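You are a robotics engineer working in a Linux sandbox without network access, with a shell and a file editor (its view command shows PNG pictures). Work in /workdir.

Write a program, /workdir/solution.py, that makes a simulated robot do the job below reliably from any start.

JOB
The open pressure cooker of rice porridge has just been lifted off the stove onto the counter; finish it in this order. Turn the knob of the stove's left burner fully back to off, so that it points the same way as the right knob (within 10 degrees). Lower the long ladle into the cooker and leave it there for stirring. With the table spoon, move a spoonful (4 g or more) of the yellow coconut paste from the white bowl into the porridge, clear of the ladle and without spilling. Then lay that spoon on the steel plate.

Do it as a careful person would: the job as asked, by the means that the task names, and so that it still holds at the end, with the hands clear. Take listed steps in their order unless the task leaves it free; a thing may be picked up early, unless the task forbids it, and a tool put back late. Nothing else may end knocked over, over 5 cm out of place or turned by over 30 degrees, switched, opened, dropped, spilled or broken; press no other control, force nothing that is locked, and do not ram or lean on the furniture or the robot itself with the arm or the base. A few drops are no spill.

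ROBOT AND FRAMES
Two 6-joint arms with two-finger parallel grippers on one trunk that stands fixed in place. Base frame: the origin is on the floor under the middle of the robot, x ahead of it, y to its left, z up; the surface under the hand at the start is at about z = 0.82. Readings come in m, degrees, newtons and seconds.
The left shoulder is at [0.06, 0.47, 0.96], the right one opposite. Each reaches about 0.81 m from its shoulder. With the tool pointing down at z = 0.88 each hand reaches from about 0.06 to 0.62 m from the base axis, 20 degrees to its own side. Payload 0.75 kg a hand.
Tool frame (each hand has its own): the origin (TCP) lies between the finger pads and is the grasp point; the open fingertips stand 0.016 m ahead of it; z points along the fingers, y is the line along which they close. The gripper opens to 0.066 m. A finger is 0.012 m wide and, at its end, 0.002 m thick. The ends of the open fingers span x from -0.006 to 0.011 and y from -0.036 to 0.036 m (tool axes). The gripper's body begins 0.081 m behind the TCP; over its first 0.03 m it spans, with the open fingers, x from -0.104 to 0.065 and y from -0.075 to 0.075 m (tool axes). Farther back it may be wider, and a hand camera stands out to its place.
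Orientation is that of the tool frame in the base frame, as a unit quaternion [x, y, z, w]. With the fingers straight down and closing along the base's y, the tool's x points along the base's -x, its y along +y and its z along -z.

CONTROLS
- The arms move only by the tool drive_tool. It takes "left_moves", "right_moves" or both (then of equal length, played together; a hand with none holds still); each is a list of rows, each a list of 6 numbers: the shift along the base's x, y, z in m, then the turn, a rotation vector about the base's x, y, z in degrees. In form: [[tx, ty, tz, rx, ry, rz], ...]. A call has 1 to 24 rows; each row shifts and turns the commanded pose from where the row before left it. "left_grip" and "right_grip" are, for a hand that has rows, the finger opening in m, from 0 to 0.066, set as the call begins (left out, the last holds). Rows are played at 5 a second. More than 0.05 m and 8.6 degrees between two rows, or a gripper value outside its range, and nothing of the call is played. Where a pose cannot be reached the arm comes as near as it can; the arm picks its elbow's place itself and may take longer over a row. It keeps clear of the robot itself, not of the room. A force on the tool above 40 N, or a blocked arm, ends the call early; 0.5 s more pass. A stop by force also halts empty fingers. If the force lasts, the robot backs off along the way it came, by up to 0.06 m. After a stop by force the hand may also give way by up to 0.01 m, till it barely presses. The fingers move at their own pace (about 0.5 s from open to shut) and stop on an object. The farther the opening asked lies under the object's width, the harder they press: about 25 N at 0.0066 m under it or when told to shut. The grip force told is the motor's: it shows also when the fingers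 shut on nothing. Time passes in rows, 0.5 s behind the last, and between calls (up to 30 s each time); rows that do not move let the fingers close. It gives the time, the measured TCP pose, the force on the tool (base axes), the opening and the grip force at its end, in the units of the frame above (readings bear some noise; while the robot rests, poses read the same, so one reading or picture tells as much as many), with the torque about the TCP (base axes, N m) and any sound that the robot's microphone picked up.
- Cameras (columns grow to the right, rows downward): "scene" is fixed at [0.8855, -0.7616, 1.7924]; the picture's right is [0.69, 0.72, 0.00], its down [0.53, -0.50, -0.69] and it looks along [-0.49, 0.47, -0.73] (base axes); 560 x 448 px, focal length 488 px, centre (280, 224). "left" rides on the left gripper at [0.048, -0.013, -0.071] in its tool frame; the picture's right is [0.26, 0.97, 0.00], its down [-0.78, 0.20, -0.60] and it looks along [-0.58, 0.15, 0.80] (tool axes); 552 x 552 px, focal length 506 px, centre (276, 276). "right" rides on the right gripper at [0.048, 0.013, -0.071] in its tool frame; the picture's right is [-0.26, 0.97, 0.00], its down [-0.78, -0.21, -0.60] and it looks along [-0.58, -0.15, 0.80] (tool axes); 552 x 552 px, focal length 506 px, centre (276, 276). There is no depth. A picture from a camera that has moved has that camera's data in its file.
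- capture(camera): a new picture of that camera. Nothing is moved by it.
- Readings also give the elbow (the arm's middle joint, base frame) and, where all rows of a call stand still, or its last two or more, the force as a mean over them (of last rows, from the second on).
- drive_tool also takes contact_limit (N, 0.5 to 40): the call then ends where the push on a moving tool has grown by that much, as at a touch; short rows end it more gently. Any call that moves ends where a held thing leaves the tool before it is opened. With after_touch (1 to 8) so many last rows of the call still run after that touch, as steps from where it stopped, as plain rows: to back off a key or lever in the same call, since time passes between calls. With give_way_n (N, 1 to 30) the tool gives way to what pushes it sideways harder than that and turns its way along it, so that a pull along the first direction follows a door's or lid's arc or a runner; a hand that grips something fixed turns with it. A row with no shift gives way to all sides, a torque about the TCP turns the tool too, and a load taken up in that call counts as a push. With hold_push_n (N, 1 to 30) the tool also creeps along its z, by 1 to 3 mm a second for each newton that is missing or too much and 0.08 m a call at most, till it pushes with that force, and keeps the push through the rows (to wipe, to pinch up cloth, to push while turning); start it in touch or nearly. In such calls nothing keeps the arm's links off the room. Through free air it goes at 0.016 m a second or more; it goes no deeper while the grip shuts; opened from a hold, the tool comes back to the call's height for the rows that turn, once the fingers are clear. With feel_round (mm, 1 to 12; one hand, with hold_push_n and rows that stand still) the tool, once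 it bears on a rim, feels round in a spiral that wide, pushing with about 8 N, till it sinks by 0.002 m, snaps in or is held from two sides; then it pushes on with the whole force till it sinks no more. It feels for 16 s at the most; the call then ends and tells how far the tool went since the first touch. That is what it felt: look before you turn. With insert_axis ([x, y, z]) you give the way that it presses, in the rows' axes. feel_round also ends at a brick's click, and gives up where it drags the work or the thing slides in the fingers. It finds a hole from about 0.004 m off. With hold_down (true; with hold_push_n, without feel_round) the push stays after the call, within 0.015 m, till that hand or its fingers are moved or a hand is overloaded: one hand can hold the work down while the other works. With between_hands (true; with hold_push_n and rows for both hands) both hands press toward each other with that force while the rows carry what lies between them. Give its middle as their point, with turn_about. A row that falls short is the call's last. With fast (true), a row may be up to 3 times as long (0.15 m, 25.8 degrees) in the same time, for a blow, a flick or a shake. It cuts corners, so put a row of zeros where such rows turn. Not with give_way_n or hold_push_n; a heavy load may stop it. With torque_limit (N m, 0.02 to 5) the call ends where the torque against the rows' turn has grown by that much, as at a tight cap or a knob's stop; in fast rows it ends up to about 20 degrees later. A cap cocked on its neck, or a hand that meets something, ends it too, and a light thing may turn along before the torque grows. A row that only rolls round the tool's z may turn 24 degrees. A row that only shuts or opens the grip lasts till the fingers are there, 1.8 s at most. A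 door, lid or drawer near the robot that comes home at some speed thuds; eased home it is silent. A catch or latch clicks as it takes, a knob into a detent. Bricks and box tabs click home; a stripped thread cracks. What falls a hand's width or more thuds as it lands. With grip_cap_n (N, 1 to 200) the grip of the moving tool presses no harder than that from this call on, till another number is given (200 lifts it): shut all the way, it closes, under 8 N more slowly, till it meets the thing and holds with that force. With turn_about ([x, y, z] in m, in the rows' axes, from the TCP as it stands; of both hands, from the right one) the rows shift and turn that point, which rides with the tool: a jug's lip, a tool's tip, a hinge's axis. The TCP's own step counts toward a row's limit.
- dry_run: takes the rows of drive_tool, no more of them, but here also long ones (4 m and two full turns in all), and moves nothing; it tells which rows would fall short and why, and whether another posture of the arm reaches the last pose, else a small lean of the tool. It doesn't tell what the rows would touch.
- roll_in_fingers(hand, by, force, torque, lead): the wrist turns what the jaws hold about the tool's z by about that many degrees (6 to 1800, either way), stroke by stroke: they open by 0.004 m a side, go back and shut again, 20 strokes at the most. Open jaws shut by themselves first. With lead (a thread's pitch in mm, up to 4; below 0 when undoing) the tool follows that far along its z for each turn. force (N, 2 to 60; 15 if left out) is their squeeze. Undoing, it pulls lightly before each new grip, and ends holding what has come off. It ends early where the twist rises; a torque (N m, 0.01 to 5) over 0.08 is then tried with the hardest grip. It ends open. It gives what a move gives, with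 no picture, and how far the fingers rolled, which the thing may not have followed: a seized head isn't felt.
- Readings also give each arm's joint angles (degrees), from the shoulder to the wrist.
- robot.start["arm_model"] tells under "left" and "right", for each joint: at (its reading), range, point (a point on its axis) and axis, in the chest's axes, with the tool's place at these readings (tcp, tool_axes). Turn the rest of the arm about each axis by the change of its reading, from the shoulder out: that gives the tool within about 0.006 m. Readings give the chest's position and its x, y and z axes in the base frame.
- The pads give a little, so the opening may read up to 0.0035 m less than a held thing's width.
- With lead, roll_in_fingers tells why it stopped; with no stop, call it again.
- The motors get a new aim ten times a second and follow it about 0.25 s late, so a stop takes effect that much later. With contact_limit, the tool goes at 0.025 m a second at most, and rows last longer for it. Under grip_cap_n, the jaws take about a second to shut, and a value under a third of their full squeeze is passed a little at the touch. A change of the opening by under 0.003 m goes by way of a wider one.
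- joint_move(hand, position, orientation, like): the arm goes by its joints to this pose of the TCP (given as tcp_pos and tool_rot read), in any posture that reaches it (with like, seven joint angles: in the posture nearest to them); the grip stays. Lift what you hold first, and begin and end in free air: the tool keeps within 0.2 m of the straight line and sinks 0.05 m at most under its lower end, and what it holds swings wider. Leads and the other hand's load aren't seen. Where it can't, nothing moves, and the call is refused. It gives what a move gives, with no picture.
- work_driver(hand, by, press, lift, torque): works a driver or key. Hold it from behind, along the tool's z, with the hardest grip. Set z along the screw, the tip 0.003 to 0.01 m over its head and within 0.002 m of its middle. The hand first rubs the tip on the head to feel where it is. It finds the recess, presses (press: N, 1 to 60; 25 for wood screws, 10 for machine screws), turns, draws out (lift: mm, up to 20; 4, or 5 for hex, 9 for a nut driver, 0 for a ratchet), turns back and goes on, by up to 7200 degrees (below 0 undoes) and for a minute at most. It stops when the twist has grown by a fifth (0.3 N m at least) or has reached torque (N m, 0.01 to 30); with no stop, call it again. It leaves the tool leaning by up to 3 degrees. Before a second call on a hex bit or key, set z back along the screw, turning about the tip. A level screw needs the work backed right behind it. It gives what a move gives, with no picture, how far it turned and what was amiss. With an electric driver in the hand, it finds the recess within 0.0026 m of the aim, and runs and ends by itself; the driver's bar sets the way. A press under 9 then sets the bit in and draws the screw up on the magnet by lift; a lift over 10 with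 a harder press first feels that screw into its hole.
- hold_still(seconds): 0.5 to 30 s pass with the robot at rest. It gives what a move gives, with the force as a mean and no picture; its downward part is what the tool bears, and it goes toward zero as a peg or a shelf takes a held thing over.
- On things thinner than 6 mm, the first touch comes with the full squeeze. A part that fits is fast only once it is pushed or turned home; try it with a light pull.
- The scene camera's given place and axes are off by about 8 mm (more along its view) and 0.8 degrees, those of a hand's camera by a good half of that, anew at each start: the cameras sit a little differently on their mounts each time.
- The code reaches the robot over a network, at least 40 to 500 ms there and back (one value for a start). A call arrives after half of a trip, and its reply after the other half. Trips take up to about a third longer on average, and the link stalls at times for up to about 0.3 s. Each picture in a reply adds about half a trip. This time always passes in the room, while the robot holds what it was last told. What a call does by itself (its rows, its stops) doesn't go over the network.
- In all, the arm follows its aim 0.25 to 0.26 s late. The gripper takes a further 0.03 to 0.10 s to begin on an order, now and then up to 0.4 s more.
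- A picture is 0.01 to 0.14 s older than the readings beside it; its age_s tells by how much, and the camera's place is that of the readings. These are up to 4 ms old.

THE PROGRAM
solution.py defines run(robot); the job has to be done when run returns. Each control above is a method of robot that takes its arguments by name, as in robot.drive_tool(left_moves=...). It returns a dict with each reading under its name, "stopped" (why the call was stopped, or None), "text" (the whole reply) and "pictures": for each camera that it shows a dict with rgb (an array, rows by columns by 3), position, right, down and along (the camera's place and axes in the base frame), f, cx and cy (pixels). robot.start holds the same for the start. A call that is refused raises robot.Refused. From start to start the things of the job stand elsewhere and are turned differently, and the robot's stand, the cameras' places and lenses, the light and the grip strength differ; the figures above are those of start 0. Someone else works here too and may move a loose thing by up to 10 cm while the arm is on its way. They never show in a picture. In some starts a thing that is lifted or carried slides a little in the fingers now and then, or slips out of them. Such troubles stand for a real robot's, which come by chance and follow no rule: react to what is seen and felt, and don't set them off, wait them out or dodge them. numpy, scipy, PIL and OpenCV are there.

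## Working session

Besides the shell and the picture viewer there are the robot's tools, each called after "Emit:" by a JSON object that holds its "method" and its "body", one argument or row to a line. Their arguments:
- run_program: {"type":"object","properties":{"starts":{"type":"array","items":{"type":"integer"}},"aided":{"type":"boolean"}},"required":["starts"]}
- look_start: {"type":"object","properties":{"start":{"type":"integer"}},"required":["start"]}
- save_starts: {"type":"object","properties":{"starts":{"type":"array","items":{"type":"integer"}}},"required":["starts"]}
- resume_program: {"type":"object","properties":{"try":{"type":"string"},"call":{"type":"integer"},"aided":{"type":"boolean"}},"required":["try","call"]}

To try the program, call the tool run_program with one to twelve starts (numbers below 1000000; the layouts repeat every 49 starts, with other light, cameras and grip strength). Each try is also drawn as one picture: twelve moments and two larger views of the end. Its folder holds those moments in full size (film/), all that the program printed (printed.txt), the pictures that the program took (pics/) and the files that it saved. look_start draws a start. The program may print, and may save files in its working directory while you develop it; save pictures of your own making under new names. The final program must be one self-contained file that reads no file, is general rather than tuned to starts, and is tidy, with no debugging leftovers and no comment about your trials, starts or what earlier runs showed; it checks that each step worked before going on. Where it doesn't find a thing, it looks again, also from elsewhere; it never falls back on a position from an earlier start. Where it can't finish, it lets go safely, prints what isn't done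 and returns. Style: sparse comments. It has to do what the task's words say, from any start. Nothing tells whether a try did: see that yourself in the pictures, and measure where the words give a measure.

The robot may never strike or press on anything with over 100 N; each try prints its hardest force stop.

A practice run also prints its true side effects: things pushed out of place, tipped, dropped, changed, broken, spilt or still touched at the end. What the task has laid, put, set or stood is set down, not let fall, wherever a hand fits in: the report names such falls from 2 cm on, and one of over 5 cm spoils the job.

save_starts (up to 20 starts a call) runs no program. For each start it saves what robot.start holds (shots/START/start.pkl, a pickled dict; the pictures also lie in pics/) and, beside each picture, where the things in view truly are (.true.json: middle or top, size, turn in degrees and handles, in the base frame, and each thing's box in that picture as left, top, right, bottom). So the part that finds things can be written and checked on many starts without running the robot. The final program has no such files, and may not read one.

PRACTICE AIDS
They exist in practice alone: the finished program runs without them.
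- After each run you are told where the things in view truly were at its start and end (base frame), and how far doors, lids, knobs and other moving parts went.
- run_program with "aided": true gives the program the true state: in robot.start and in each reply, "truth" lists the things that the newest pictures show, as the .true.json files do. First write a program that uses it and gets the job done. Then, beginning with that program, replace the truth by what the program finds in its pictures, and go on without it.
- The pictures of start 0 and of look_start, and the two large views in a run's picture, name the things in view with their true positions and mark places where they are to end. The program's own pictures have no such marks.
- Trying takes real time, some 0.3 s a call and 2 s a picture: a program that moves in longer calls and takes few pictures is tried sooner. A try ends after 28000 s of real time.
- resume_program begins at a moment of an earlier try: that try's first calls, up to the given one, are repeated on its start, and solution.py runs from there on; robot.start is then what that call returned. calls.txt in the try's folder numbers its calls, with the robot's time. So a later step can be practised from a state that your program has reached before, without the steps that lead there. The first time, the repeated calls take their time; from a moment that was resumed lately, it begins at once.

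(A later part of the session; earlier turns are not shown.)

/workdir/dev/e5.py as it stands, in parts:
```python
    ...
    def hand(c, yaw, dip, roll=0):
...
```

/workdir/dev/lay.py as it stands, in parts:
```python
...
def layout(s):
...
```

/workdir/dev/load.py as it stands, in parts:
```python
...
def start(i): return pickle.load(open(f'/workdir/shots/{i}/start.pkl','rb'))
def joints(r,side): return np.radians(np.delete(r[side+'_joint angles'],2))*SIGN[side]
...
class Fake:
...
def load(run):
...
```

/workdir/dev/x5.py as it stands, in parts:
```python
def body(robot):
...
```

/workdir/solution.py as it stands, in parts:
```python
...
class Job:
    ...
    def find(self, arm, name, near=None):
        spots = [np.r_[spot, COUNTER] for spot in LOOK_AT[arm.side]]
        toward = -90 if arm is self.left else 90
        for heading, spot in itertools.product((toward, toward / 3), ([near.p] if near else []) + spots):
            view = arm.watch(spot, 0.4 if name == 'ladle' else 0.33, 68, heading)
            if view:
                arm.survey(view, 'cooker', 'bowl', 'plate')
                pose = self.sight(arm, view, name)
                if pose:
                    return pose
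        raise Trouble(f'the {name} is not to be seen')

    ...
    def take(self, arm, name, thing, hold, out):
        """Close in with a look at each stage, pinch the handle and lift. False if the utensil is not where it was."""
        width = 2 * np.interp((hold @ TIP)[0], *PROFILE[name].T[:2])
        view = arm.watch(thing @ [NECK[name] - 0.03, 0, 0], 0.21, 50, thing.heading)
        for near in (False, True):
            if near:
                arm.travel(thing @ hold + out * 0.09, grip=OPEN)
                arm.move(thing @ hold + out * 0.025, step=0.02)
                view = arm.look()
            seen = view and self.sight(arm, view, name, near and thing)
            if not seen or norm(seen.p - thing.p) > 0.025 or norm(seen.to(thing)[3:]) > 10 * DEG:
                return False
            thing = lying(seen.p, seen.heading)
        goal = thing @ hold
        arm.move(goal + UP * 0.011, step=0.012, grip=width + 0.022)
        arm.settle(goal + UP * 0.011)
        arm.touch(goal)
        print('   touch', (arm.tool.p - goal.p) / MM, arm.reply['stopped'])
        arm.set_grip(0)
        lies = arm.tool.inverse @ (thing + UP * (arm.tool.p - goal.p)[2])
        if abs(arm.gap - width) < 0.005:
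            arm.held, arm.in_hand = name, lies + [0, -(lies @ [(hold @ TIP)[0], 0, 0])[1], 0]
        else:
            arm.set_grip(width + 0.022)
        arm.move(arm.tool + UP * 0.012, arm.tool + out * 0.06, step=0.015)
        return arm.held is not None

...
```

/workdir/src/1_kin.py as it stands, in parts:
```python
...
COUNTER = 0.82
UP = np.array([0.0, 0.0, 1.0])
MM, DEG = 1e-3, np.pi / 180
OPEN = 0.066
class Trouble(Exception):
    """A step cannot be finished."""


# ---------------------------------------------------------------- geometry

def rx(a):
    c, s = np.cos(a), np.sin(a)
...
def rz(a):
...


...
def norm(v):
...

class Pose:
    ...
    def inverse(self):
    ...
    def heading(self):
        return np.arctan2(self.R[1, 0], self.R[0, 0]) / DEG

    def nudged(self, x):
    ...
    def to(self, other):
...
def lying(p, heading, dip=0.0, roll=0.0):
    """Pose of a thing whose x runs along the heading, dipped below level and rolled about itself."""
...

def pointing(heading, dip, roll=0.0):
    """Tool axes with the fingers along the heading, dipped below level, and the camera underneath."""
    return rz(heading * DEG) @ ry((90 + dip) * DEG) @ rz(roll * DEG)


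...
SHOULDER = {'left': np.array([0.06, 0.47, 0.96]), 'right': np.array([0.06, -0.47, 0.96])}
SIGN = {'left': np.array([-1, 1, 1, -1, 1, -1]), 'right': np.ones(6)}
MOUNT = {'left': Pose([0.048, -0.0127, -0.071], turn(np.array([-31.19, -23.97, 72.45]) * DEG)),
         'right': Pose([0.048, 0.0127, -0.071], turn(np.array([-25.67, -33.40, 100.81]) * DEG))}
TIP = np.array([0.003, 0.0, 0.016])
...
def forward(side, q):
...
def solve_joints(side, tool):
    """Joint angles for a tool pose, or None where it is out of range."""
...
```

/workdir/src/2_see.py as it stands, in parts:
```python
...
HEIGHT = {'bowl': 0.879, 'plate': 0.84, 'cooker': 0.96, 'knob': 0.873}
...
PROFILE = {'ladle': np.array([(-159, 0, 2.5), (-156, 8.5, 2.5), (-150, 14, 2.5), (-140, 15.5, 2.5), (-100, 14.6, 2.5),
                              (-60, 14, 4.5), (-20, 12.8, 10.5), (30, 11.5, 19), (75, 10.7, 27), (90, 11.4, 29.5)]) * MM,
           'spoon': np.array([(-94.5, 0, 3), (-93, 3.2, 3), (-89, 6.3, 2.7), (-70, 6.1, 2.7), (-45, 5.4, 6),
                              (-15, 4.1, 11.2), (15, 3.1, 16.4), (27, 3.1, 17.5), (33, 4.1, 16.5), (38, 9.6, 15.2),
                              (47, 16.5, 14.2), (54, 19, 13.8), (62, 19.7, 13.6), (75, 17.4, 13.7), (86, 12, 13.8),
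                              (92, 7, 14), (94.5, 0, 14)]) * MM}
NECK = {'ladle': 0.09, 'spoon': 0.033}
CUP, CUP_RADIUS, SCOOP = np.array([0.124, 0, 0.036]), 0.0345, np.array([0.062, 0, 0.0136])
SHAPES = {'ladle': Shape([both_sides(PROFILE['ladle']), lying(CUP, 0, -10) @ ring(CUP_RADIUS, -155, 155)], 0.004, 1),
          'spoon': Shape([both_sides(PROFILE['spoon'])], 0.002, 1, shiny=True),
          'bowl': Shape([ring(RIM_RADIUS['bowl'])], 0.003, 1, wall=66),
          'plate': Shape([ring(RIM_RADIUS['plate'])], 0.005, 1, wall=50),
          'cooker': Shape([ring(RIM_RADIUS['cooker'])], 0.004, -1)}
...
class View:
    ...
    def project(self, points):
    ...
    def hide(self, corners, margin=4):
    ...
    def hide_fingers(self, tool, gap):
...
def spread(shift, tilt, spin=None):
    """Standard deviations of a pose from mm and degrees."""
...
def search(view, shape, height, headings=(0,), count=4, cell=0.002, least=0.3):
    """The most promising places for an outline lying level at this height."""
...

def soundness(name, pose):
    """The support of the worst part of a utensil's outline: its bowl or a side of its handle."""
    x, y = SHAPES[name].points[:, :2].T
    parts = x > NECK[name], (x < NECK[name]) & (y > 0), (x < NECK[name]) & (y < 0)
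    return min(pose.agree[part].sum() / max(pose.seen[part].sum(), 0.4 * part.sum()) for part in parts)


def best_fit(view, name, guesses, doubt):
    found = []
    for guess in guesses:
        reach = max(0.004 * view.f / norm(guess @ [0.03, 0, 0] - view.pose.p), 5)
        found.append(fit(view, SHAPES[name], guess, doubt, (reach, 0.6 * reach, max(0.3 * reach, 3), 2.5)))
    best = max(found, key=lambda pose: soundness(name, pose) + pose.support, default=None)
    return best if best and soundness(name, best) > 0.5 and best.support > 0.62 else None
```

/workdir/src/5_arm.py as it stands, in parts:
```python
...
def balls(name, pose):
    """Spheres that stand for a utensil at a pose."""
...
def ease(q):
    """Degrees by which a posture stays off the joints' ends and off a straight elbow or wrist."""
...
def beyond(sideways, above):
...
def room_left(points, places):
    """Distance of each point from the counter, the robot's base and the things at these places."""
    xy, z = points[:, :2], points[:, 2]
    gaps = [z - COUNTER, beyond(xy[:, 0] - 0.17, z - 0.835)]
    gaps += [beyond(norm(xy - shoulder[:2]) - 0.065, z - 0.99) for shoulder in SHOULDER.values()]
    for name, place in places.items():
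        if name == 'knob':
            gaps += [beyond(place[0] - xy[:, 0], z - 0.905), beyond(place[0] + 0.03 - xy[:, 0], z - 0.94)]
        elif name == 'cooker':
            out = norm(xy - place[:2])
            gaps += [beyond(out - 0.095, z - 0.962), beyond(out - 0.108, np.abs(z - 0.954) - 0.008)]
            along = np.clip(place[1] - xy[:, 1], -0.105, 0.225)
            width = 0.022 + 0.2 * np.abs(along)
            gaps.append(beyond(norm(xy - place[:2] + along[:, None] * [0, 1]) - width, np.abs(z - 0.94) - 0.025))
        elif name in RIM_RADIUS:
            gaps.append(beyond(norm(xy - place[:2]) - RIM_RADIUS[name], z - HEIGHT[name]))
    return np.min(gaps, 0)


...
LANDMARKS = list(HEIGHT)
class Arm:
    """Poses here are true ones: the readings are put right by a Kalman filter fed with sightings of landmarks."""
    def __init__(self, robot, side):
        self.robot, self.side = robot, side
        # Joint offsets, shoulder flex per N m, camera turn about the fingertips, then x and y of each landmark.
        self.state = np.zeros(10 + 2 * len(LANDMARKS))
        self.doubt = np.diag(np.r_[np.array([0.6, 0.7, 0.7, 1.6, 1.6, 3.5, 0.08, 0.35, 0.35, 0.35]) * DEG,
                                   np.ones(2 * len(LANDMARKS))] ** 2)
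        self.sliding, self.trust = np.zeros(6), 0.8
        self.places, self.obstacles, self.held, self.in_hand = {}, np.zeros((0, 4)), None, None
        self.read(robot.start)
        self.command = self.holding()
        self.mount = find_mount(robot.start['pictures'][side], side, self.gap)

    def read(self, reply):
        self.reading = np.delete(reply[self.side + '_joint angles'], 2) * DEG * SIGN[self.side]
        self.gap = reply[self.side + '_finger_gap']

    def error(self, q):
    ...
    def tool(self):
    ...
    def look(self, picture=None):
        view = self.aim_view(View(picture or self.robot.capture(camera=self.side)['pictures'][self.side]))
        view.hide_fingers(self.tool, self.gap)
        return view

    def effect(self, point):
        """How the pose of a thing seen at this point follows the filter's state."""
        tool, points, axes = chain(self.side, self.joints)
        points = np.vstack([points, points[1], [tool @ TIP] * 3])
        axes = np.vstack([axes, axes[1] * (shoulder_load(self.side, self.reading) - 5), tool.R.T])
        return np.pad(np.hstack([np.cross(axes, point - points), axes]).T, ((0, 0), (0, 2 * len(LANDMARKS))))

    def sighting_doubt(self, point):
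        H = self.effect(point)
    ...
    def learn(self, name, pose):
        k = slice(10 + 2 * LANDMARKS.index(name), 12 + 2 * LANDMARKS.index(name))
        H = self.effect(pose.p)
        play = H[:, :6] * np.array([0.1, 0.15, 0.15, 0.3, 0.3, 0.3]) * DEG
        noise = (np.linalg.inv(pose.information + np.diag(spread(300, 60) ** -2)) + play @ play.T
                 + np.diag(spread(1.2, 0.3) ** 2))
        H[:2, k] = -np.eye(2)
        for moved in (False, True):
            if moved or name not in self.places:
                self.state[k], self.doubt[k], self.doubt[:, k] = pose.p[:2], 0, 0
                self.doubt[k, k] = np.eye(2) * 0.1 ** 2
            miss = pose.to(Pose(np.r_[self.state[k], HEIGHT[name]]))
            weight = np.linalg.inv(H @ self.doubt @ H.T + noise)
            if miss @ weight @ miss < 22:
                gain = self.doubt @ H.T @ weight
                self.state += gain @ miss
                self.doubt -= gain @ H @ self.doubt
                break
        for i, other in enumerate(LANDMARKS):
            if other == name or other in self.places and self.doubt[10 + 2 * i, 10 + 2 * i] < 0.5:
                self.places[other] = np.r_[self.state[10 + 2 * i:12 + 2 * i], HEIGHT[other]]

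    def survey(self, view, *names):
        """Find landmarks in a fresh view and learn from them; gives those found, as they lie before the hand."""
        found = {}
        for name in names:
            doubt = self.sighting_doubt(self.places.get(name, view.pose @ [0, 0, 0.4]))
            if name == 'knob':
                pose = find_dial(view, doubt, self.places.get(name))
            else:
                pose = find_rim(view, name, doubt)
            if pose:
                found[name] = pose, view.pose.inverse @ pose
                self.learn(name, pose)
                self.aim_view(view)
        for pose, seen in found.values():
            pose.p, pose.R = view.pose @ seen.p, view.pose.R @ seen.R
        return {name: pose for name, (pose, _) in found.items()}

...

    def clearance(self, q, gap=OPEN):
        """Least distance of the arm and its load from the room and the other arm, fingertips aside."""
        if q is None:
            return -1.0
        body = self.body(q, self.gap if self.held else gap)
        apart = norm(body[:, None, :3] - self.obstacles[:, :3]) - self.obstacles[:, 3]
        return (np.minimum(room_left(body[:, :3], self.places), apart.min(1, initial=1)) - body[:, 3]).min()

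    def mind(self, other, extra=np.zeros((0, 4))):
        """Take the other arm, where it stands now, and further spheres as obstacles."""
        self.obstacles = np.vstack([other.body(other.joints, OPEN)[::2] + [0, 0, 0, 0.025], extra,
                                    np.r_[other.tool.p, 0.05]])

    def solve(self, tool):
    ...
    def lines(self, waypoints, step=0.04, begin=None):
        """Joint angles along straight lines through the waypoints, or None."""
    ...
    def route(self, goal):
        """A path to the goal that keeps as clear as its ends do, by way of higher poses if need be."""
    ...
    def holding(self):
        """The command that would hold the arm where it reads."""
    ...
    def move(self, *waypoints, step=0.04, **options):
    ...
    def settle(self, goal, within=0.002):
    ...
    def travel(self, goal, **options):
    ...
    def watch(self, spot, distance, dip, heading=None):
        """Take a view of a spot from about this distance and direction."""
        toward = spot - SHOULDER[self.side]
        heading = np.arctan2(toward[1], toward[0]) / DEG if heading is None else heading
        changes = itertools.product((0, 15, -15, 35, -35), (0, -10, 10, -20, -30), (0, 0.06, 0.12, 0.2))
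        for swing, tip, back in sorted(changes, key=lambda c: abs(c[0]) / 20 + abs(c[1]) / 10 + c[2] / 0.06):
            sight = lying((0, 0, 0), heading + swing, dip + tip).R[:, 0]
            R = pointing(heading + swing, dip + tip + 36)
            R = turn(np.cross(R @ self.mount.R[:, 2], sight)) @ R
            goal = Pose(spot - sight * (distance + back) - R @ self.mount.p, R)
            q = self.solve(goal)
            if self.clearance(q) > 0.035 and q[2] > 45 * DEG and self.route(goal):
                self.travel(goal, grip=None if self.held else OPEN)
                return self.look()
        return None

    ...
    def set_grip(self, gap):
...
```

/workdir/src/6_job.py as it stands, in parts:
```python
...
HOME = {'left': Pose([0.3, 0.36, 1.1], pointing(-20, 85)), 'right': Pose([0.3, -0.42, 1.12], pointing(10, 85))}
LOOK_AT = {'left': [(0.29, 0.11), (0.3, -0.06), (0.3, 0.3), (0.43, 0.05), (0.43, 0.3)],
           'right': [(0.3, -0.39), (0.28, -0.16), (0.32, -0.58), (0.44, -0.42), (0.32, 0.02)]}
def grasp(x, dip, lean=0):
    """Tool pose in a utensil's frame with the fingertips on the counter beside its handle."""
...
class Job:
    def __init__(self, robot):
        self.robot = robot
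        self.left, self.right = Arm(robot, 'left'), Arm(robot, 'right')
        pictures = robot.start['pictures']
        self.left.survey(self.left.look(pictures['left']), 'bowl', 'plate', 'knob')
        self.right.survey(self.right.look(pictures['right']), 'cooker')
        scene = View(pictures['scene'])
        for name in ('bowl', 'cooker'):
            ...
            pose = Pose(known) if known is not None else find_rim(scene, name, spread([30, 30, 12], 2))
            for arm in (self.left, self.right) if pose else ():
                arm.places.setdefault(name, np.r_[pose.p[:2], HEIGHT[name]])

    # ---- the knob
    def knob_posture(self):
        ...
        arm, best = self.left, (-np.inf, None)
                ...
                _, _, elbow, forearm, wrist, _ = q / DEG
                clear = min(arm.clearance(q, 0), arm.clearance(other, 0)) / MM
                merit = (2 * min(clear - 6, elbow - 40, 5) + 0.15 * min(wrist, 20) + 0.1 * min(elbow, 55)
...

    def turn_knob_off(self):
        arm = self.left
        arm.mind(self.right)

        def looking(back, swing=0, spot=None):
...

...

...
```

View /workdir/dev/m0.png

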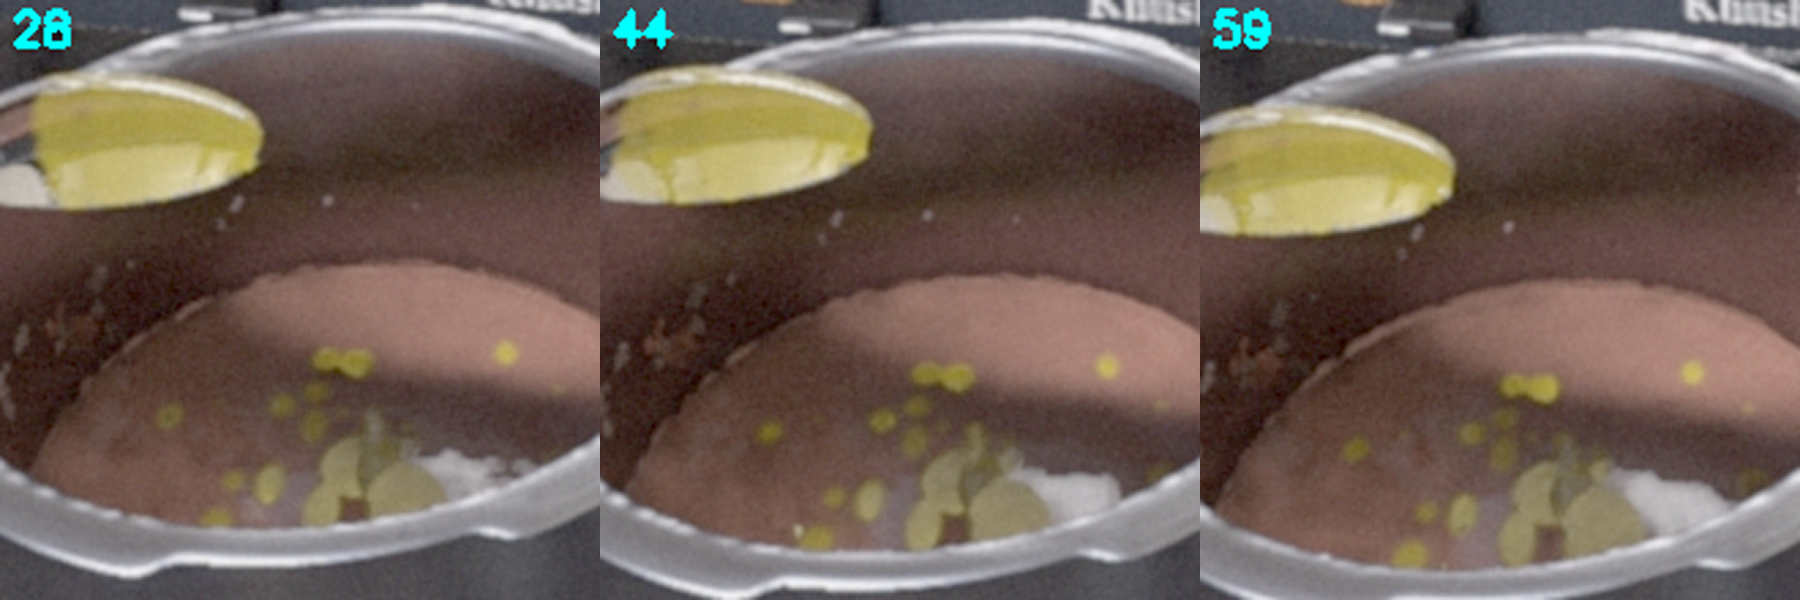

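```bash
cd /workdir/dev; python3 - <<'E'
exec(open('/workdir/dev/load.py').read())
L=load('027_start5'); ims=[]
arm=Arm(Fake(L),'right'); arm.places={'cooker':np.array([.44,-.12,.96])}; prev=L[0][2]
for i in range(1,26):
    n,k,r=L[i]
    if 'right_moves' in k:
        arm.read(prev); P=forward('right',arm.reading); print(i,'from',P.p,arm.reading/DEG,r['stopped'],r['right_joint angles'])
        for row in k['right_moves']:
            P=P.nudged(np.array(row)*[1,1,1,DEG,DEG,DEG]); q=solve_joints('right',P)
            if q is None: print('  none'); continue
            b=arm.body(q,OPEN); d=room_left(b[:,:3],arm.places)-b[:,3]; j=d.argmin(); print('  ',(P.p*1e3).round(),(q/DEG).round(),round(d[j]*1e3),((P.inverse@b[j,:3])*1e3).round(),(b[j,:3]*1e3).round())
    if 'right_finger_gap' in r: prev=r
E
```

```text
18 from [ 0.27 -0.12  1.15] [ 59.8  14.7  53.5   0.  112.5  59.7] None [47.8, 39.1, 0.0, 51.8, 13.5, 69.6, -31.5]
   [ 282.  -98. 1128.] [ 59.  18.  53.   1. 109.  52.] 215 [-30. -61. -50.] [ 320. -155. 1177.]
   [ 295.  -83. 1114.] [ 58.  20.  52.   2. 105.  44.] 199 [-30. -61. -50.] [ 340. -138. 1161.]
   [ 309.  -70. 1099.] [ 57.  22.  52.   3. 102.  36.] 183 [-30. -61. -50.] [ 359. -120. 1145.]
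   [ 323.  -57. 1084.] [56. 24. 52.  4. 98. 28.] 163 [ 28. -61. -50.] [ 327. -129. 1125.]
   [ 338.  -44. 1068.] [55. 26. 51.  5. 94. 20.] 145 [ 28. -61. -50.] [ 350. -118. 1107.]
   [ 353.  -33. 1052.] [54. 29. 51.  6. 90. 12.] 127 [ 28. -61. -50.] [ 372. -106. 1089.]
   [ 368.  -22. 1036.] [53. 31. 51.  7. 86.  4.] 107 [ 28. -61. -50.] [ 395.  -94. 1070.]
   [ 384.  -13. 1019.] [52. 33. 51.  8. 82. -5.] 87 [ 28. -61. -50.] [ 418.  -82. 1052.]
   [ 401.   -4. 1002.] [ 51.  35.  51.  10.  77. -13.] 69 [ 28. -61. -50.] [ 440.  -70. 1034.]
   [418.   3. 984.] [ 49.  37.  52.  11.  73. -22.] 52 [ 28. -61. -50.] [ 462.  -59. 1017.]
   [435.   9. 966.] [ 48.  39.  52.  12.  68. -31.] 36 [ 28. -61. -50.] [ 484.  -49. 1000.]
25 from [0.43 0.01 0.97] [ 47.7  39.3  51.7  13.7  69.4 -31.7] None [61.1, -15.8, 0.0, 103.0, -11.6, 75.6, 31.5]
   [417.  -5. 990.] [ 49.  34.  57.  12.  69. -27.] 58 [ 28. -61. -50.] [ 464.  -65. 1023.]
   [ 401.  -16. 1013.] [ 50.  29.  60.  10.  70. -23.] 82 [ 28. -61. -50.] [ 445.  -78. 1047.]
   [ 374.  -39. 1037.] [ 52.  21.  68.   7.  71. -14.] 107 [ 28. -61. -50.] [ 411. -105. 1072.]
   [ 347.  -66. 1057.] [53. 14. 75.  3. 72. -5.] 131 [ 28. -61. -50.] [ 377. -136. 1093.]
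   [ 321.  -97. 1073.] [55.  6. 82. -0. 73.  4.] 148 [ 28. -61. -50.] [ 343. -169. 1110.]
   [ 297. -130. 1084.] [57. -2. 90. -4. 74. 13.] 167 [ 28. -61. -50.] [ 309. -204. 1122.]
   [ 274. -166. 1091.] [ 59. -10.  97.  -7.  74.  22.] 191 [-30. -61. -50.] [ 320. -207. 1148.]
   [ 253. -204. 1093.] [ 61. -18. 105. -11.  75.  31.] 209 [-30. -61. -50.] [ 292. -251. 1151.]
```

```bash
cd /workdir; python3 - <<'E'
s=open('src/1_kin.py').read()
s=s.replace('''    """A step cannot be finished."""
''','''    """A step cannot be finished."""


class Slipped(Trouble):
    """A utensil has left the fingers."""
''')
s=s.replace('''def pointing(''','''def bearing(v):
    return np.arctan2(v[1], v[0]) / DEG


def toward(heading):
    return rz(heading * DEG)[:, 0]


def pointing(''')
s=s.replace("        return np.arctan2(self.R[1, 0], self.R[0, 0]) / DEG","        return bearing(self.R[:, 0])")
open('src/1_kin.py','w').write(s)

s=open('src/5_arm.py').read()
s=s.replace('''    gaps = [z - COUNTER, beyond(xy[:, 0] - 0.17, z - 0.835)]''','''    gaps = [beyond(xy[:, 0] - 0.17, z - 0.835)]''')
s=s.replace('''from the counter, the robot's base and the things''','''from the robot's base and from the things''')
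a=s.index("    def clearance(self"); b=s.index("    def mind(")
s=s[:a]+'''    def clearance(self, q, gap=OPEN, tips=True, but=None):
        """Least distance of the arm and its load from the room and the other arm; fingertips may be on the counter."""
        if q is None:
            return -1.0
        gap = self.gap if self.held else gap
        body = self.body(q, gap)
        above = (body[:, 2] - body[:, 3]).min() - COUNTER
        if tips:
            ends = forward(self.side, q) @ [TIP + [0, gap / 2, 0], TIP - [0, gap / 2, 0]]
            body = np.vstack([body, np.c_[ends, [0.005] * 2]])
        room = room_left(body[:, :3], {name: place for name, place in self.places.items() if name != but})
        apart = norm(body[:, None, :3] - self.obstacles[:, :3]) - self.obstacles[:, 3]
        return min(above, (np.minimum(room, apart.min(1, initial=1)) - body[:, 3]).min())

    def rate(self, way, **options):
        """Merit of a run of tool poses: 0 where it is well clear and easy on the joints, -inf where it will not do."""
        path = [self.solve(tool) for tool in way]
        easy = min(map(ease, path))
        clear = min(self.clearance(q, **options) for q in path) / MM if easy > 0 else 0
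        return min(clear - 14, 0) + min(easy - 7, 0) if clear > 4 else -np.inf

    def best_way(self, ways, **options):
        """Of (liking, tool poses), the best that can be followed, with its merit."""
        best = (-np.inf, None)
        for liking, way in sorted(ways, key=lambda entry: -entry[0]):
            merit = liking + self.rate(way, **options) if liking > best[0] else -np.inf
            if merit > best[0] and self.lines(way[1:], begin=way[0]):
                best = merit, way
        return best

'''+s[b:]
s=s.replace('''    def survey(self, view, *names):''','''    def assume(self, name, place, doubt):
        k = slice(10 + 2 * LANDMARKS.index(name), 12 + 2 * LANDMARKS.index(name))
        self.state[k], self.doubt[k], self.doubt[:, k] = place[:2], 0, 0
        self.doubt[k, k] = np.eye(2) * doubt ** 2
        self.places[name] = np.r_[place[:2], HEIGHT[name]]

    def survey(self, view, *names):''')
s=s.replace('''                self.state[k], self.doubt[k], self.doubt[:, k] = pose.p[:2], 0, 0
                self.doubt[k, k] = np.eye(2) * 0.1 ** 2
''','''                self.assume(name, pose.p, 0.1)
''')
s=s.replace('''            if other == name or other in self.places and self.doubt[10 + 2 * i, 10 + 2 * i] < 0.5:''','''            if other in self.places:''')
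s=s.replace('''                self.command = self.holding()
                return stop
''','''                self.command = self.holding()
            if self.held and grip is None and self.gap < 0.003:
                name, self.held = self.held, None
                raise Slipped(f'the {name} has slipped from the fingers')
            if stop:
                return stop
''')
s=s.replace('''        toward = spot - SHOULDER[self.side]
        heading = np.arctan2(toward[1], toward[0]) / DEG if heading is None else heading
''','''        heading = bearing(spot - SHOULDER[self.side]) if heading is None else heading
''')
s=s.replace("if self.clearance(q) > 0.035 and q[2] > 45 * DEG and self.route(goal):","if self.clearance(q) > 0.035 and ease(q) > 3 and self.route(goal):")
s=s.replace('''        view.hide_fingers(self.tool, self.gap)
        return view
''','''        view.hide_fingers(self.tool, self.gap)
        return view

    def look_past(self):
        """A view without the utensil in hand."""
        view = self.look()
        if self.held:
            points = self.tool @ self.in_hand @ SHAPES[self.held].points
            view.hide(cv2.convexHull(np.int32(view.project(points[(view.pose.inverse @ points)[:, 2] > 0.01])))[:, 0], 8)
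        return view
''')
s=s.replace('''                self.travel(goal, grip=None if self.held else OPEN)
                return self.look()''','''                self.travel(goal, grip=None if self.held else OPEN)
                return self.look_past()''')
open('src/5_arm.py','w').write(s)

s=open('src/6_job.py').read()
s=s.replace("min(arm.clearance(q, 0), arm.clearance(other, 0))","min(arm.clearance(q, 0, False), arm.clearance(other, 0, False))")
s=s.replace('''            for arm in (self.left, self.right) if pose else ():
                arm.places.setdefault(name, np.r_[pose.p[:2], HEIGHT[name]])
''','''            for arm in (self.left, self.right):
                if pose and name not in arm.places:
                    arm.assume(name, pose.p, 0.03)
        self.in_cooker = np.zeros((0, 4))

    def use(self, arm):
        other = self.right if arm is self.left else self.left
        for name, place in other.places.items():
            if name not in arm.places:
                arm.assume(name, place, 0.03)
        arm.mind(other, self.in_cooker + np.r_[arm.places.get('cooker', np.zeros(3)), 0])
        return arm
''')
s=s.replace('''        arm = self.left
        arm.mind(self.right)
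''','''        arm = self.use(self.left)
''')
open('src/6_job.py','w').write(s)
E
cat > src/7_pick.py <<'E'

    # ---- finding things

    def sight(self, arm, view, name, near=None):
        doubt = arm.sighting_doubt(view.pose @ [0, 0, 0.25]) + np.diag(spread(0, 0, 6) ** 2)
        if near:
            shifts = np.array(list(itertools.product([0], (0, -4, 4, -8, 8), (0, -4, 4)))) * MM
            return best_fit(view, name, [near @ Pose(shift) for shift in shifts], doubt, whole=False)
        return best_fit(view, name, search(view, SHAPES[name], COUNTER, range(0, 360, 3), 5, least=0.6), doubt)

    def find_utensil(self, arm, name, last=None):
        spots = ([last[:2]] if last is not None else []) + LOOK_AT[arm.side]
        along = -90 if arm is self.left else 90
        for heading, spot in itertools.product((along, along / 3), spots):
            view = arm.watch(np.r_[spot, COUNTER], 0.4 if name == 'ladle' else 0.33, 68, heading)
            if view:
                arm.survey(view, 'cooker', 'bowl', 'plate')
                pose = self.sight(arm, view, name)
                if pose:
                    return lying(pose.p, pose.heading)
        raise Trouble(f'the {name} is not to be seen')

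    def find_vessel(self, arm, name, distance=0.33):
        """Look at a vessel where it was last seen, then round about. Gives the view."""
        self.use(arm)
        spots = [(arm.places[name][:2], distance + back) for back in (0, 0.1)] if name in arm.places else []
        spots += [((0.42, y), 0.42) for y in sorted(np.arange(-0.3, 0.7, 0.2), key=lambda y: abs(y - SHOULDER[arm.side][1] / 2))]
        for spot, distance in spots:
            view = arm.watch(np.r_[spot, HEIGHT[name]], distance, 50)
            if view and arm.survey(view, name):
                return view
        raise Trouble(f'the {name} is not to be seen')

    def follow(self, watcher, arm, name, distance=0.33):
        """Let the watcher look at a vessel; if it has been moved, tell the other arm. Gives whether it has."""
        before = watcher.places[name]
        self.find_vessel(watcher, name, distance)
        moved = norm(watcher.places[name] - before) > 0.015
        if moved:
            arm.assume(name, arm.places[name] + watcher.places[name] - before, 0.01)
        self.use(arm)
        return moved

    # ---- taking and putting down

    def best_grasp(self, arm, thing, options):
        """Of the options (liking, grasp), the best at this place: tool poses from the grasp outward."""
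        return arm.best_way([(liking, [thing @ hold + out * back for back in (0, 0.025, 0.055, 0.09)])
                             for liking, hold in options for out in (UP, -(thing @ hold).R[:, 2])], gap=0.045)[1]

    def take(self, arm, name, thing, way):
        """Close in with a look at each stage, pinch the handle and lift. False if the utensil is not where it was."""
        way = [thing.inverse @ tool for tool in way]
        pinched = np.array([(way[0] @ TIP)[0], 0, 0])
        width = 2 * np.interp(pinched[0], *PROFILE[name].T[:2])
        view = arm.watch(thing @ [NECK[name] - 0.03, 0, 0], 0.21, 50, bearing(thing.R @ way[0].R[:, 1]) - 90)
        for near in (False, True):
            if near:
                arm.travel(thing @ way[3], grip=OPEN)
                arm.move(thing @ way[1], step=0.02)
                view = arm.look()
            seen = self.sight(arm, view, name, near and thing) if view else thing
            if not seen or norm(seen.p - thing.p) > 0.025 or norm(seen.to(thing)[3:]) > 10 * DEG:
                arm.move(arm.tool + UP * 0.05 * near)
                return False
            thing = lying(seen @ pinched, seen.heading) @ Pose(-pinched)
        goal = thing @ way[0]
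        arm.move(goal + UP * 0.011, step=0.012, grip=width + 0.022)
        arm.settle(goal + UP * 0.011)
        arm.touch(goal)
        arm.set_grip(0)
        lies = arm.tool.inverse @ (thing + UP * (arm.tool.p - goal.p)[2])
        if abs(arm.gap - width) < 0.005:
            arm.held, arm.in_hand = name, lies + [0, -(lies @ pinched)[1], 0]
        else:
            arm.set_grip(width + 0.022)
        arm.move(arm.tool + UP * 0.01, thing @ way[2], step=0.015)
        return arm.held is not None

    def pick_up(self, arm, name):
        last = arm.tool.p if arm.in_hand else None
        for _ in range(6):
            thing = self.find_utensil(self.use(arm), name, last)
            way = self.best_grasp(arm, thing, self.ladle_grasps() if name == 'ladle' else self.spoon_grasps())
            if way is None:
                last = self.shift(arm, name, thing).p
            elif self.take(arm, name, thing, way):
                return
            else:
                last = thing.p
        raise Trouble(f'the {name} cannot be picked up')

    def free_places(self, arm, name):
        """Places on the counter where a utensil lies clear of everything and is easy to take, the best first."""
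        side, edge = np.sign(SHOULDER[arm.side][1]), self.left.places['knob'][0] - 0.455
        ys = (0.1, 0.04, 0.16, -0.02) if name == 'spoon' else (0.42, 0.5, 0.34)
        for y, x in itertools.product(ys, (0.075, 0.05, 0.11)):
            pose = lying((edge + x, side * y, COUNTER), -95 * side)
            if room_left(balls(name, pose)[:, :3], arm.places).min() > 0.03:
                yield pose

    def shift(self, arm, name, thing):
        """Take a utensil from above and lay it where it can be taken for use. Gives where it lies then."""
        grasps = [(-0.1 * abs(dip - 80) - 100 * abs(x - 0.01) - 3 * bool(flip), lying((x, 0, 0), flip) @ grasp(0, dip))
                  for x, dip, flip in itertools.product((0.01, -0.015, -0.035), (80, 68, 95), (0, 180))]
        for place in self.free_places(arm, name):
            if self.best_grasp(arm, place, self.ladle_grasps() if name == 'ladle' else self.spoon_grasps()):
                way = self.best_grasp(arm, thing, [(liking + arm.rate([place @ hold + UP * z for z in (0, 0.07)]), hold)
                                                   for liking, hold in grasps])
                if way:
                    if not self.take(arm, name, thing, way):
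                        return thing
                    self.put_down(arm, place)
                    return place
        raise Trouble(f'the {name} lies where the hand cannot get at it')

    def put_down(self, arm, place):
        goal = place @ arm.in_hand.inverse
        arm.travel(goal + UP * 0.06)
        arm.move(goal + UP * 0.012, step=0.015)
        arm.touch(goal, 6)
        self.release(arm)

    def release(self, arm):
        arm.held = None
        arm.set_grip(arm.gap + 0.022)
        arm.move(arm.tool + UP * 0.02, arm.tool + UP * 0.045 - arm.tool.R[:, 2] * 0.025, step=0.015)

    def persist(self, step):
        """Carry a step out, beginning it anew when the utensil slips from the fingers."""
        for _ in range(3):
            try:
                return step()
            except Slipped as why:
                print(f'Trying again: {why}.')
        return step()
E
cat > src/8_steps.py <<'E'

    # ---- the ladle

    def ladle_way(self, in_hand):
        """The best way to put the cup on the floor by the cooker's wall and the handle on the rim, with its merit."""
        arm, ways = self.right, []
        for heading in (50, 40, 60, 30, 70, 20, -130, -140, -120, -150, -110):
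            way = [lying(np.r_[arm.places['cooker'][:2], z] + toward(heading) * out, heading, pitch) @ Pose(-CUP)
                   @ in_hand.inverse for out, z, pitch in ((0, 1.03, 15), (0.022, 0.955, 33), (0.04, 0.885, 49), (0.045, 0.857, 49))]
            ways.append((-0.15 * abs(heading % 180 - 48) - 2 * (heading < 0), way))
        return arm.best_way(ways, but='cooker')

    def ladle_grasps(self):
        options = []
        for x, dip, lean in itertools.product((12, -4, 28), (48, 54, 60, 68, 76), (0, -10, 10, -18, 18)):
            hold = grasp(x * MM, dip, lean)
            merit = self.ladle_way(hold.inverse)[0]
            options.append((merit - 0.15 * abs(x - 16) - 0.1 * abs(dip - 52) - 0.5 * abs(lean), hold))
        return options

    def put_ladle(self):
        arm = self.right
        self.find_vessel(self.left, 'cooker', 0.36)
        self.find_vessel(arm, 'cooker')
        self.pick_up(arm, 'ladle')
        arm.look()
        for _ in range(4):
            way = self.ladle_way(arm.in_hand)[1]
            if way is None:
                raise Trouble('the cooker is out of reach')
            arm.travel(way[0])
            if not self.follow(self.left, arm, 'cooker', 0.36):
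                break
        arm.look()
        arm.move(*way[1:3], step=0.018)
        arm.settle(way[2], 0.003)
        arm.touch(way[3], 6)
        ladle = arm.tool @ arm.in_hand
        self.release(arm)
        self.ladle_heading = ladle.heading
        self.in_cooker = balls('ladle', ladle + -arm.places['cooker']) + [0, 0, 0, 0.015]
        self.use(arm).travel(HOME['right'], grip=OPEN)
        self.find_vessel(self.left, 'cooker', 0.36)

    # ---- the spoon

    def spoon_at(self, in_hand, point, heading, pitch=0, roll=0):
        """Tool pose that has the middle of the spoon's bowl at a point."""
        return lying(point, heading, pitch, roll) @ Pose(-SCOOP) @ in_hand.inverse

    def scooping_way(self, in_hand, deeper=0):
        """From above the bowl, two strokes through the paste and out again with the spoon level."""
        arm, ways = self.left, []
        stroke = [(-23, 1, 44), (-23, -24 - deeper, 44), (-14, -27 - deeper, 40), (0, -29 - deeper, 33), (14, -30 - deeper, 27)]
        steps = [(-10, 71, 20), (-20, 26, 40), *stroke, (11, -4, 26), *stroke, (15, -22, 21), (15, -10, 14), (12, 8, 7), (5, 40, 4)]
        for swing in (0, -15, 15, -30, 30, -45, 45, -60):
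            heading = bearing(arm.places['bowl'] - SHOULDER['left']) + swing
            ways.append((-0.05 * abs(swing + 5), [
                self.spoon_at(in_hand, arm.places['bowl'] + (toward(heading) * ahead + UP * up) * MM, heading, pitch)
                for ahead, up, pitch in steps]))
        return arm.best_way(ways, but='bowl')

    def tipping_way(self, in_hand):
        """Roll the spoon over with its load above the porridge, to one side of the ladle."""
        arm, ways = self.left, []
        spot = arm.places['cooker'] + toward(self.ladle_heading % 180 + (100 if self.ladle_heading > 0 else 80)) * 0.05
        for swing, pitch, side, short in itertools.product((0, -12, 12, -24), (10, 0, -10), (1, -1), (0, 0.02, 0.04)):
            heading = bearing(spot - SHOULDER['left']) + swing
            way = [self.spoon_at(in_hand, spot + UP * 0.038 - toward(heading) * (0.01 + short * max(1 - roll / 50, 0)),
                                 heading, pitch, side * roll) for roll in (0, 25, 50, 80, 115)]
            ways.append((-0.1 * abs(swing) - 0.15 * abs(pitch - 5) - 150 * short, way))
        return arm.best_way(ways)

    def laying_way(self, in_hand):
        arm, ways = self.left, []
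        for heading in range(-110, 111, 20):
            spoon = lying(np.r_[arm.places['plate'][:2], COUNTER + 0.007] - toward(heading) * 0.005, heading, 4)
            ways.append((-0.03 * abs(heading + 60), [spoon @ in_hand.inverse + UP * up for up in (0.12, 0.06, 0)]))
        return arm.best_way(ways, but='plate')

    def spoon_grasps(self):
        options = []
        for x, dip in itertools.product((-45, -39), (48, 52, 56, 61, 66)):
            hold = grasp(x * MM, dip)
            merit = self.scooping_way(hold.inverse)[0] + self.tipping_way(hold.inverse)[0]
            options.append((merit - 0.4 * abs(x + 45) - 0.3 * abs(dip - 48), hold))
        return options

    def planned(self, plan, what):
        way = plan(self.left.in_hand)[1]
        if way is None:
            raise Trouble(f'the {what} is out of reach')
        return way

    def add_paste(self):
        arm = self.left
        for name in ('plate', 'bowl'):
            self.find_vessel(arm, name, 0.3)
        self.pick_up(arm, 'spoon')
        arm.look()
        arm.travel(self.planned(self.scooping_way, 'bowl')[0])
        arm.survey(arm.look_past(), 'bowl')
        way = self.planned(self.scooping_way, 'bowl')
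        arm.move(*way[1:3], step=0.015)
        arm.settle(way[2])
        arm.move(*way[3:], step=0.008)
        arm.travel(way[0] + UP * 0.04)
        arm.look()
        self.find_vessel(self.right, 'bowl')
        self.find_vessel(self.right, 'cooker', 0.38)
        way = self.planned(self.tipping_way, 'cooker')
        self.use(arm).travel(way[0] + UP * 0.03 - way[0].R[:, 2] * 0.05)
        arm.survey(arm.look_past(), 'cooker')
        way = self.planned(self.tipping_way, 'cooker')
        arm.move(*way, step=0.02, rest=4)
        self.right.look()
        arm.move(*way[::-1])
        arm.look()

    def lay_spoon(self):
        arm = self.use(self.left)
        if not arm.held:
            self.pick_up(arm, 'spoon')
        arm.travel(self.planned(self.laying_way, 'plate')[0])
        arm.survey(arm.look_past(), 'plate')
        self.put_down(arm, self.planned(self.laying_way, 'plate')[-1] @ arm.in_hand)
        self.find_vessel(arm, 'plate', 0.3)

    def withdraw(self):
        for arm in (self.left, self.right):
            self.use(arm).travel(HOME[arm.side], grip=OPEN)
E
python3 - <<'E'
s=open('/workdir/src/2_see.py').read()
s=s.replace('''def soundness(name, pose):''','''def soundness(name, pose, whole=True):''')
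s=s.replace('''    return min(pose.agree[part].sum() / max(pose.seen[part].sum(), 0.4 * part.sum()) for part in parts)
''','''    if not whole:
        parts = [part & pose.seen for part in parts if (part & pose.seen).sum() > 7]
    return min((pose.agree[part].sum() / max(pose.seen[part].sum(), 0.4 * part.sum()) for part in parts), default=0)
''')
s=s.replace("def best_fit(view, name, guesses, doubt):","def best_fit(view, name, guesses, doubt, whole=True):")
s=s.replace("soundness(name, pose) + pose.support","soundness(name, pose, whole) + pose.support")
s=s.replace("soundness(name, best) > 0.5 and best.support > 0.62","soundness(name, best, whole) > (0.5 if whole else 0.35) and best.support > (0.62 if whole else 0.5)")
open('/workdir/src/2_see.py','w').write(s)
E
cat > dev/mock.py <<'E'
exec(open('/workdir/dev/load.py').read())
S0=start(5)
find_mount=lambda pic,side,gap: MOUNT[side]
class Robot:
    Refused=ValueError
    def __init__(s,S): s.start=S; s.q={k:joints(S,k) for k in SIGN}; s.cmd={k:forward(k,s.q[k]) for k in SIGN}; s.gap={k:.066 for k in SIGN}; s.t=0; s.log=[]
    def drive_tool(s,**k):
        side='left' if 'left_moves' in k else 'right'; rows=k[side+'_moves']; s.t+=len(rows)*.2+.8
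        if side+'_grip' in k:
            s.gap[side]=k[side+'_grip']
            if s.gap[side]==0: s.gap[side]=W.get('width',0)
        stop=None; arm=getattr(W['job'],side)
        for r in rows:
            s.cmd[side]=s.cmd[side].nudged(np.array(r)*[1,1,1,DEG,DEG,DEG]); q=solve_joints(side,s.cmd[side])
            if q is None: print('   unreachable row'); continue
            s.q[side]=q
            if W.get('loaded') and side=='left': W['tilt']=max(W['tilt'],np.degrees(np.arccos((s.cmd[side]@arm.in_hand).R[2,2])))
        return {side+'_joint angles':np.insert(s.q[side]/DEG*SIGN[side],2,0),side+'_finger_gap':s.gap[side],'stopped':stop,side+'_force':[0,0,0]}
trailing=lambda side,q,sl: np.zeros(6)
W={}
class V:
    def __init__(s,arm): s.pose=arm.tool@arm.mount
    def sees(s,p): c=s.pose.inverse@p; return c[2]>0 and abs(c[0]/c[2])<.4 and abs(c[1]/c[2])<.6
Arm.look=Arm.look_past=lambda self,pic=None: V(self)
def survey(self,view,*names):
    f={}
    for n in names:
        if n in W['places'] and view.sees(W['places'][n]):
            self.assume(n,W['places'][n],.005); f[n]=Pose(W['places'][n]); f[n].angle=W['angle']
    return f
Arm.survey=survey
def touch(self,goal,force=7): self.move(goal,step=.004)
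Arm.touch=touch
def sight(self,arm,view,name,near=None):
    W['width']=.022 if name=='ladle' else .009
    return W[name] if near or view.sees(W[name].p) else None
Job.sight=sight
_rel=Job.release
def release(self,arm): W[arm.held]=arm.tool@arm.in_hand; W['notes'].append('rel '+arm.held); _rel(self,arm)
Job.release=release
find_rim=lambda *a: None
def world(i,rng=None):
    l=layout(i); W.clear(); W.update(angle=90,tilt=0,notes=[])
    W['places']={'cooker':np.r_[l['cooker'],.96],'bowl':np.r_[l['bowl'],.879],'knob':l['knob'],'plate':np.r_[l['plate'],.84]}
    W['ladle']=lying(np.r_[l['ladle'][:2],COUNTER],l['ladle'][2]+180); W['spoon']=lying(np.r_[l['spoon'][:2],COUNTER],l['spoon'][2])
    r=Robot(start(i)); job=Job(r); W['job']=job
    for a in (job.left,job.right):
        for n in ('cooker','bowl'): a.assume(n,W['places'][n],.01)
    job.left.assume('knob',l['knob'],.01)
    return r,job
E
cat > dev/t18.py <<'E'
exec(open('/workdir/dev/mock.py').read())
import traceback
for i in map(int,sys.argv[1:]):
    r,job=world(i); t0=time.time(); W['angle']=0
    try:
        for step in (job.turn_knob_off,job.put_ladle,job.add_paste,job.lay_spoon,job.withdraw): step()
        print(i,'ok',round(r.t),W['notes'],round(time.time()-t0,1))
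    except Trouble as e: print(i,'FAIL',step.__name__,e,W['notes'],[f.name+':'+str(f.lineno) for f in traceback.extract_tb(e.__traceback__)][2:])
E
cd dev; python3 t18.py 5 0 1 2 3
```

```text
5 FAIL put_ladle the cooker is out of reach [] []
0 FAIL put_ladle the cooker is out of reach [] []
1 FAIL put_ladle the cooker is out of reach [] []
2 FAIL put_ladle the cooker is out of reach [] []
3 FAIL put_ladle the cooker is out of reach [] []
```

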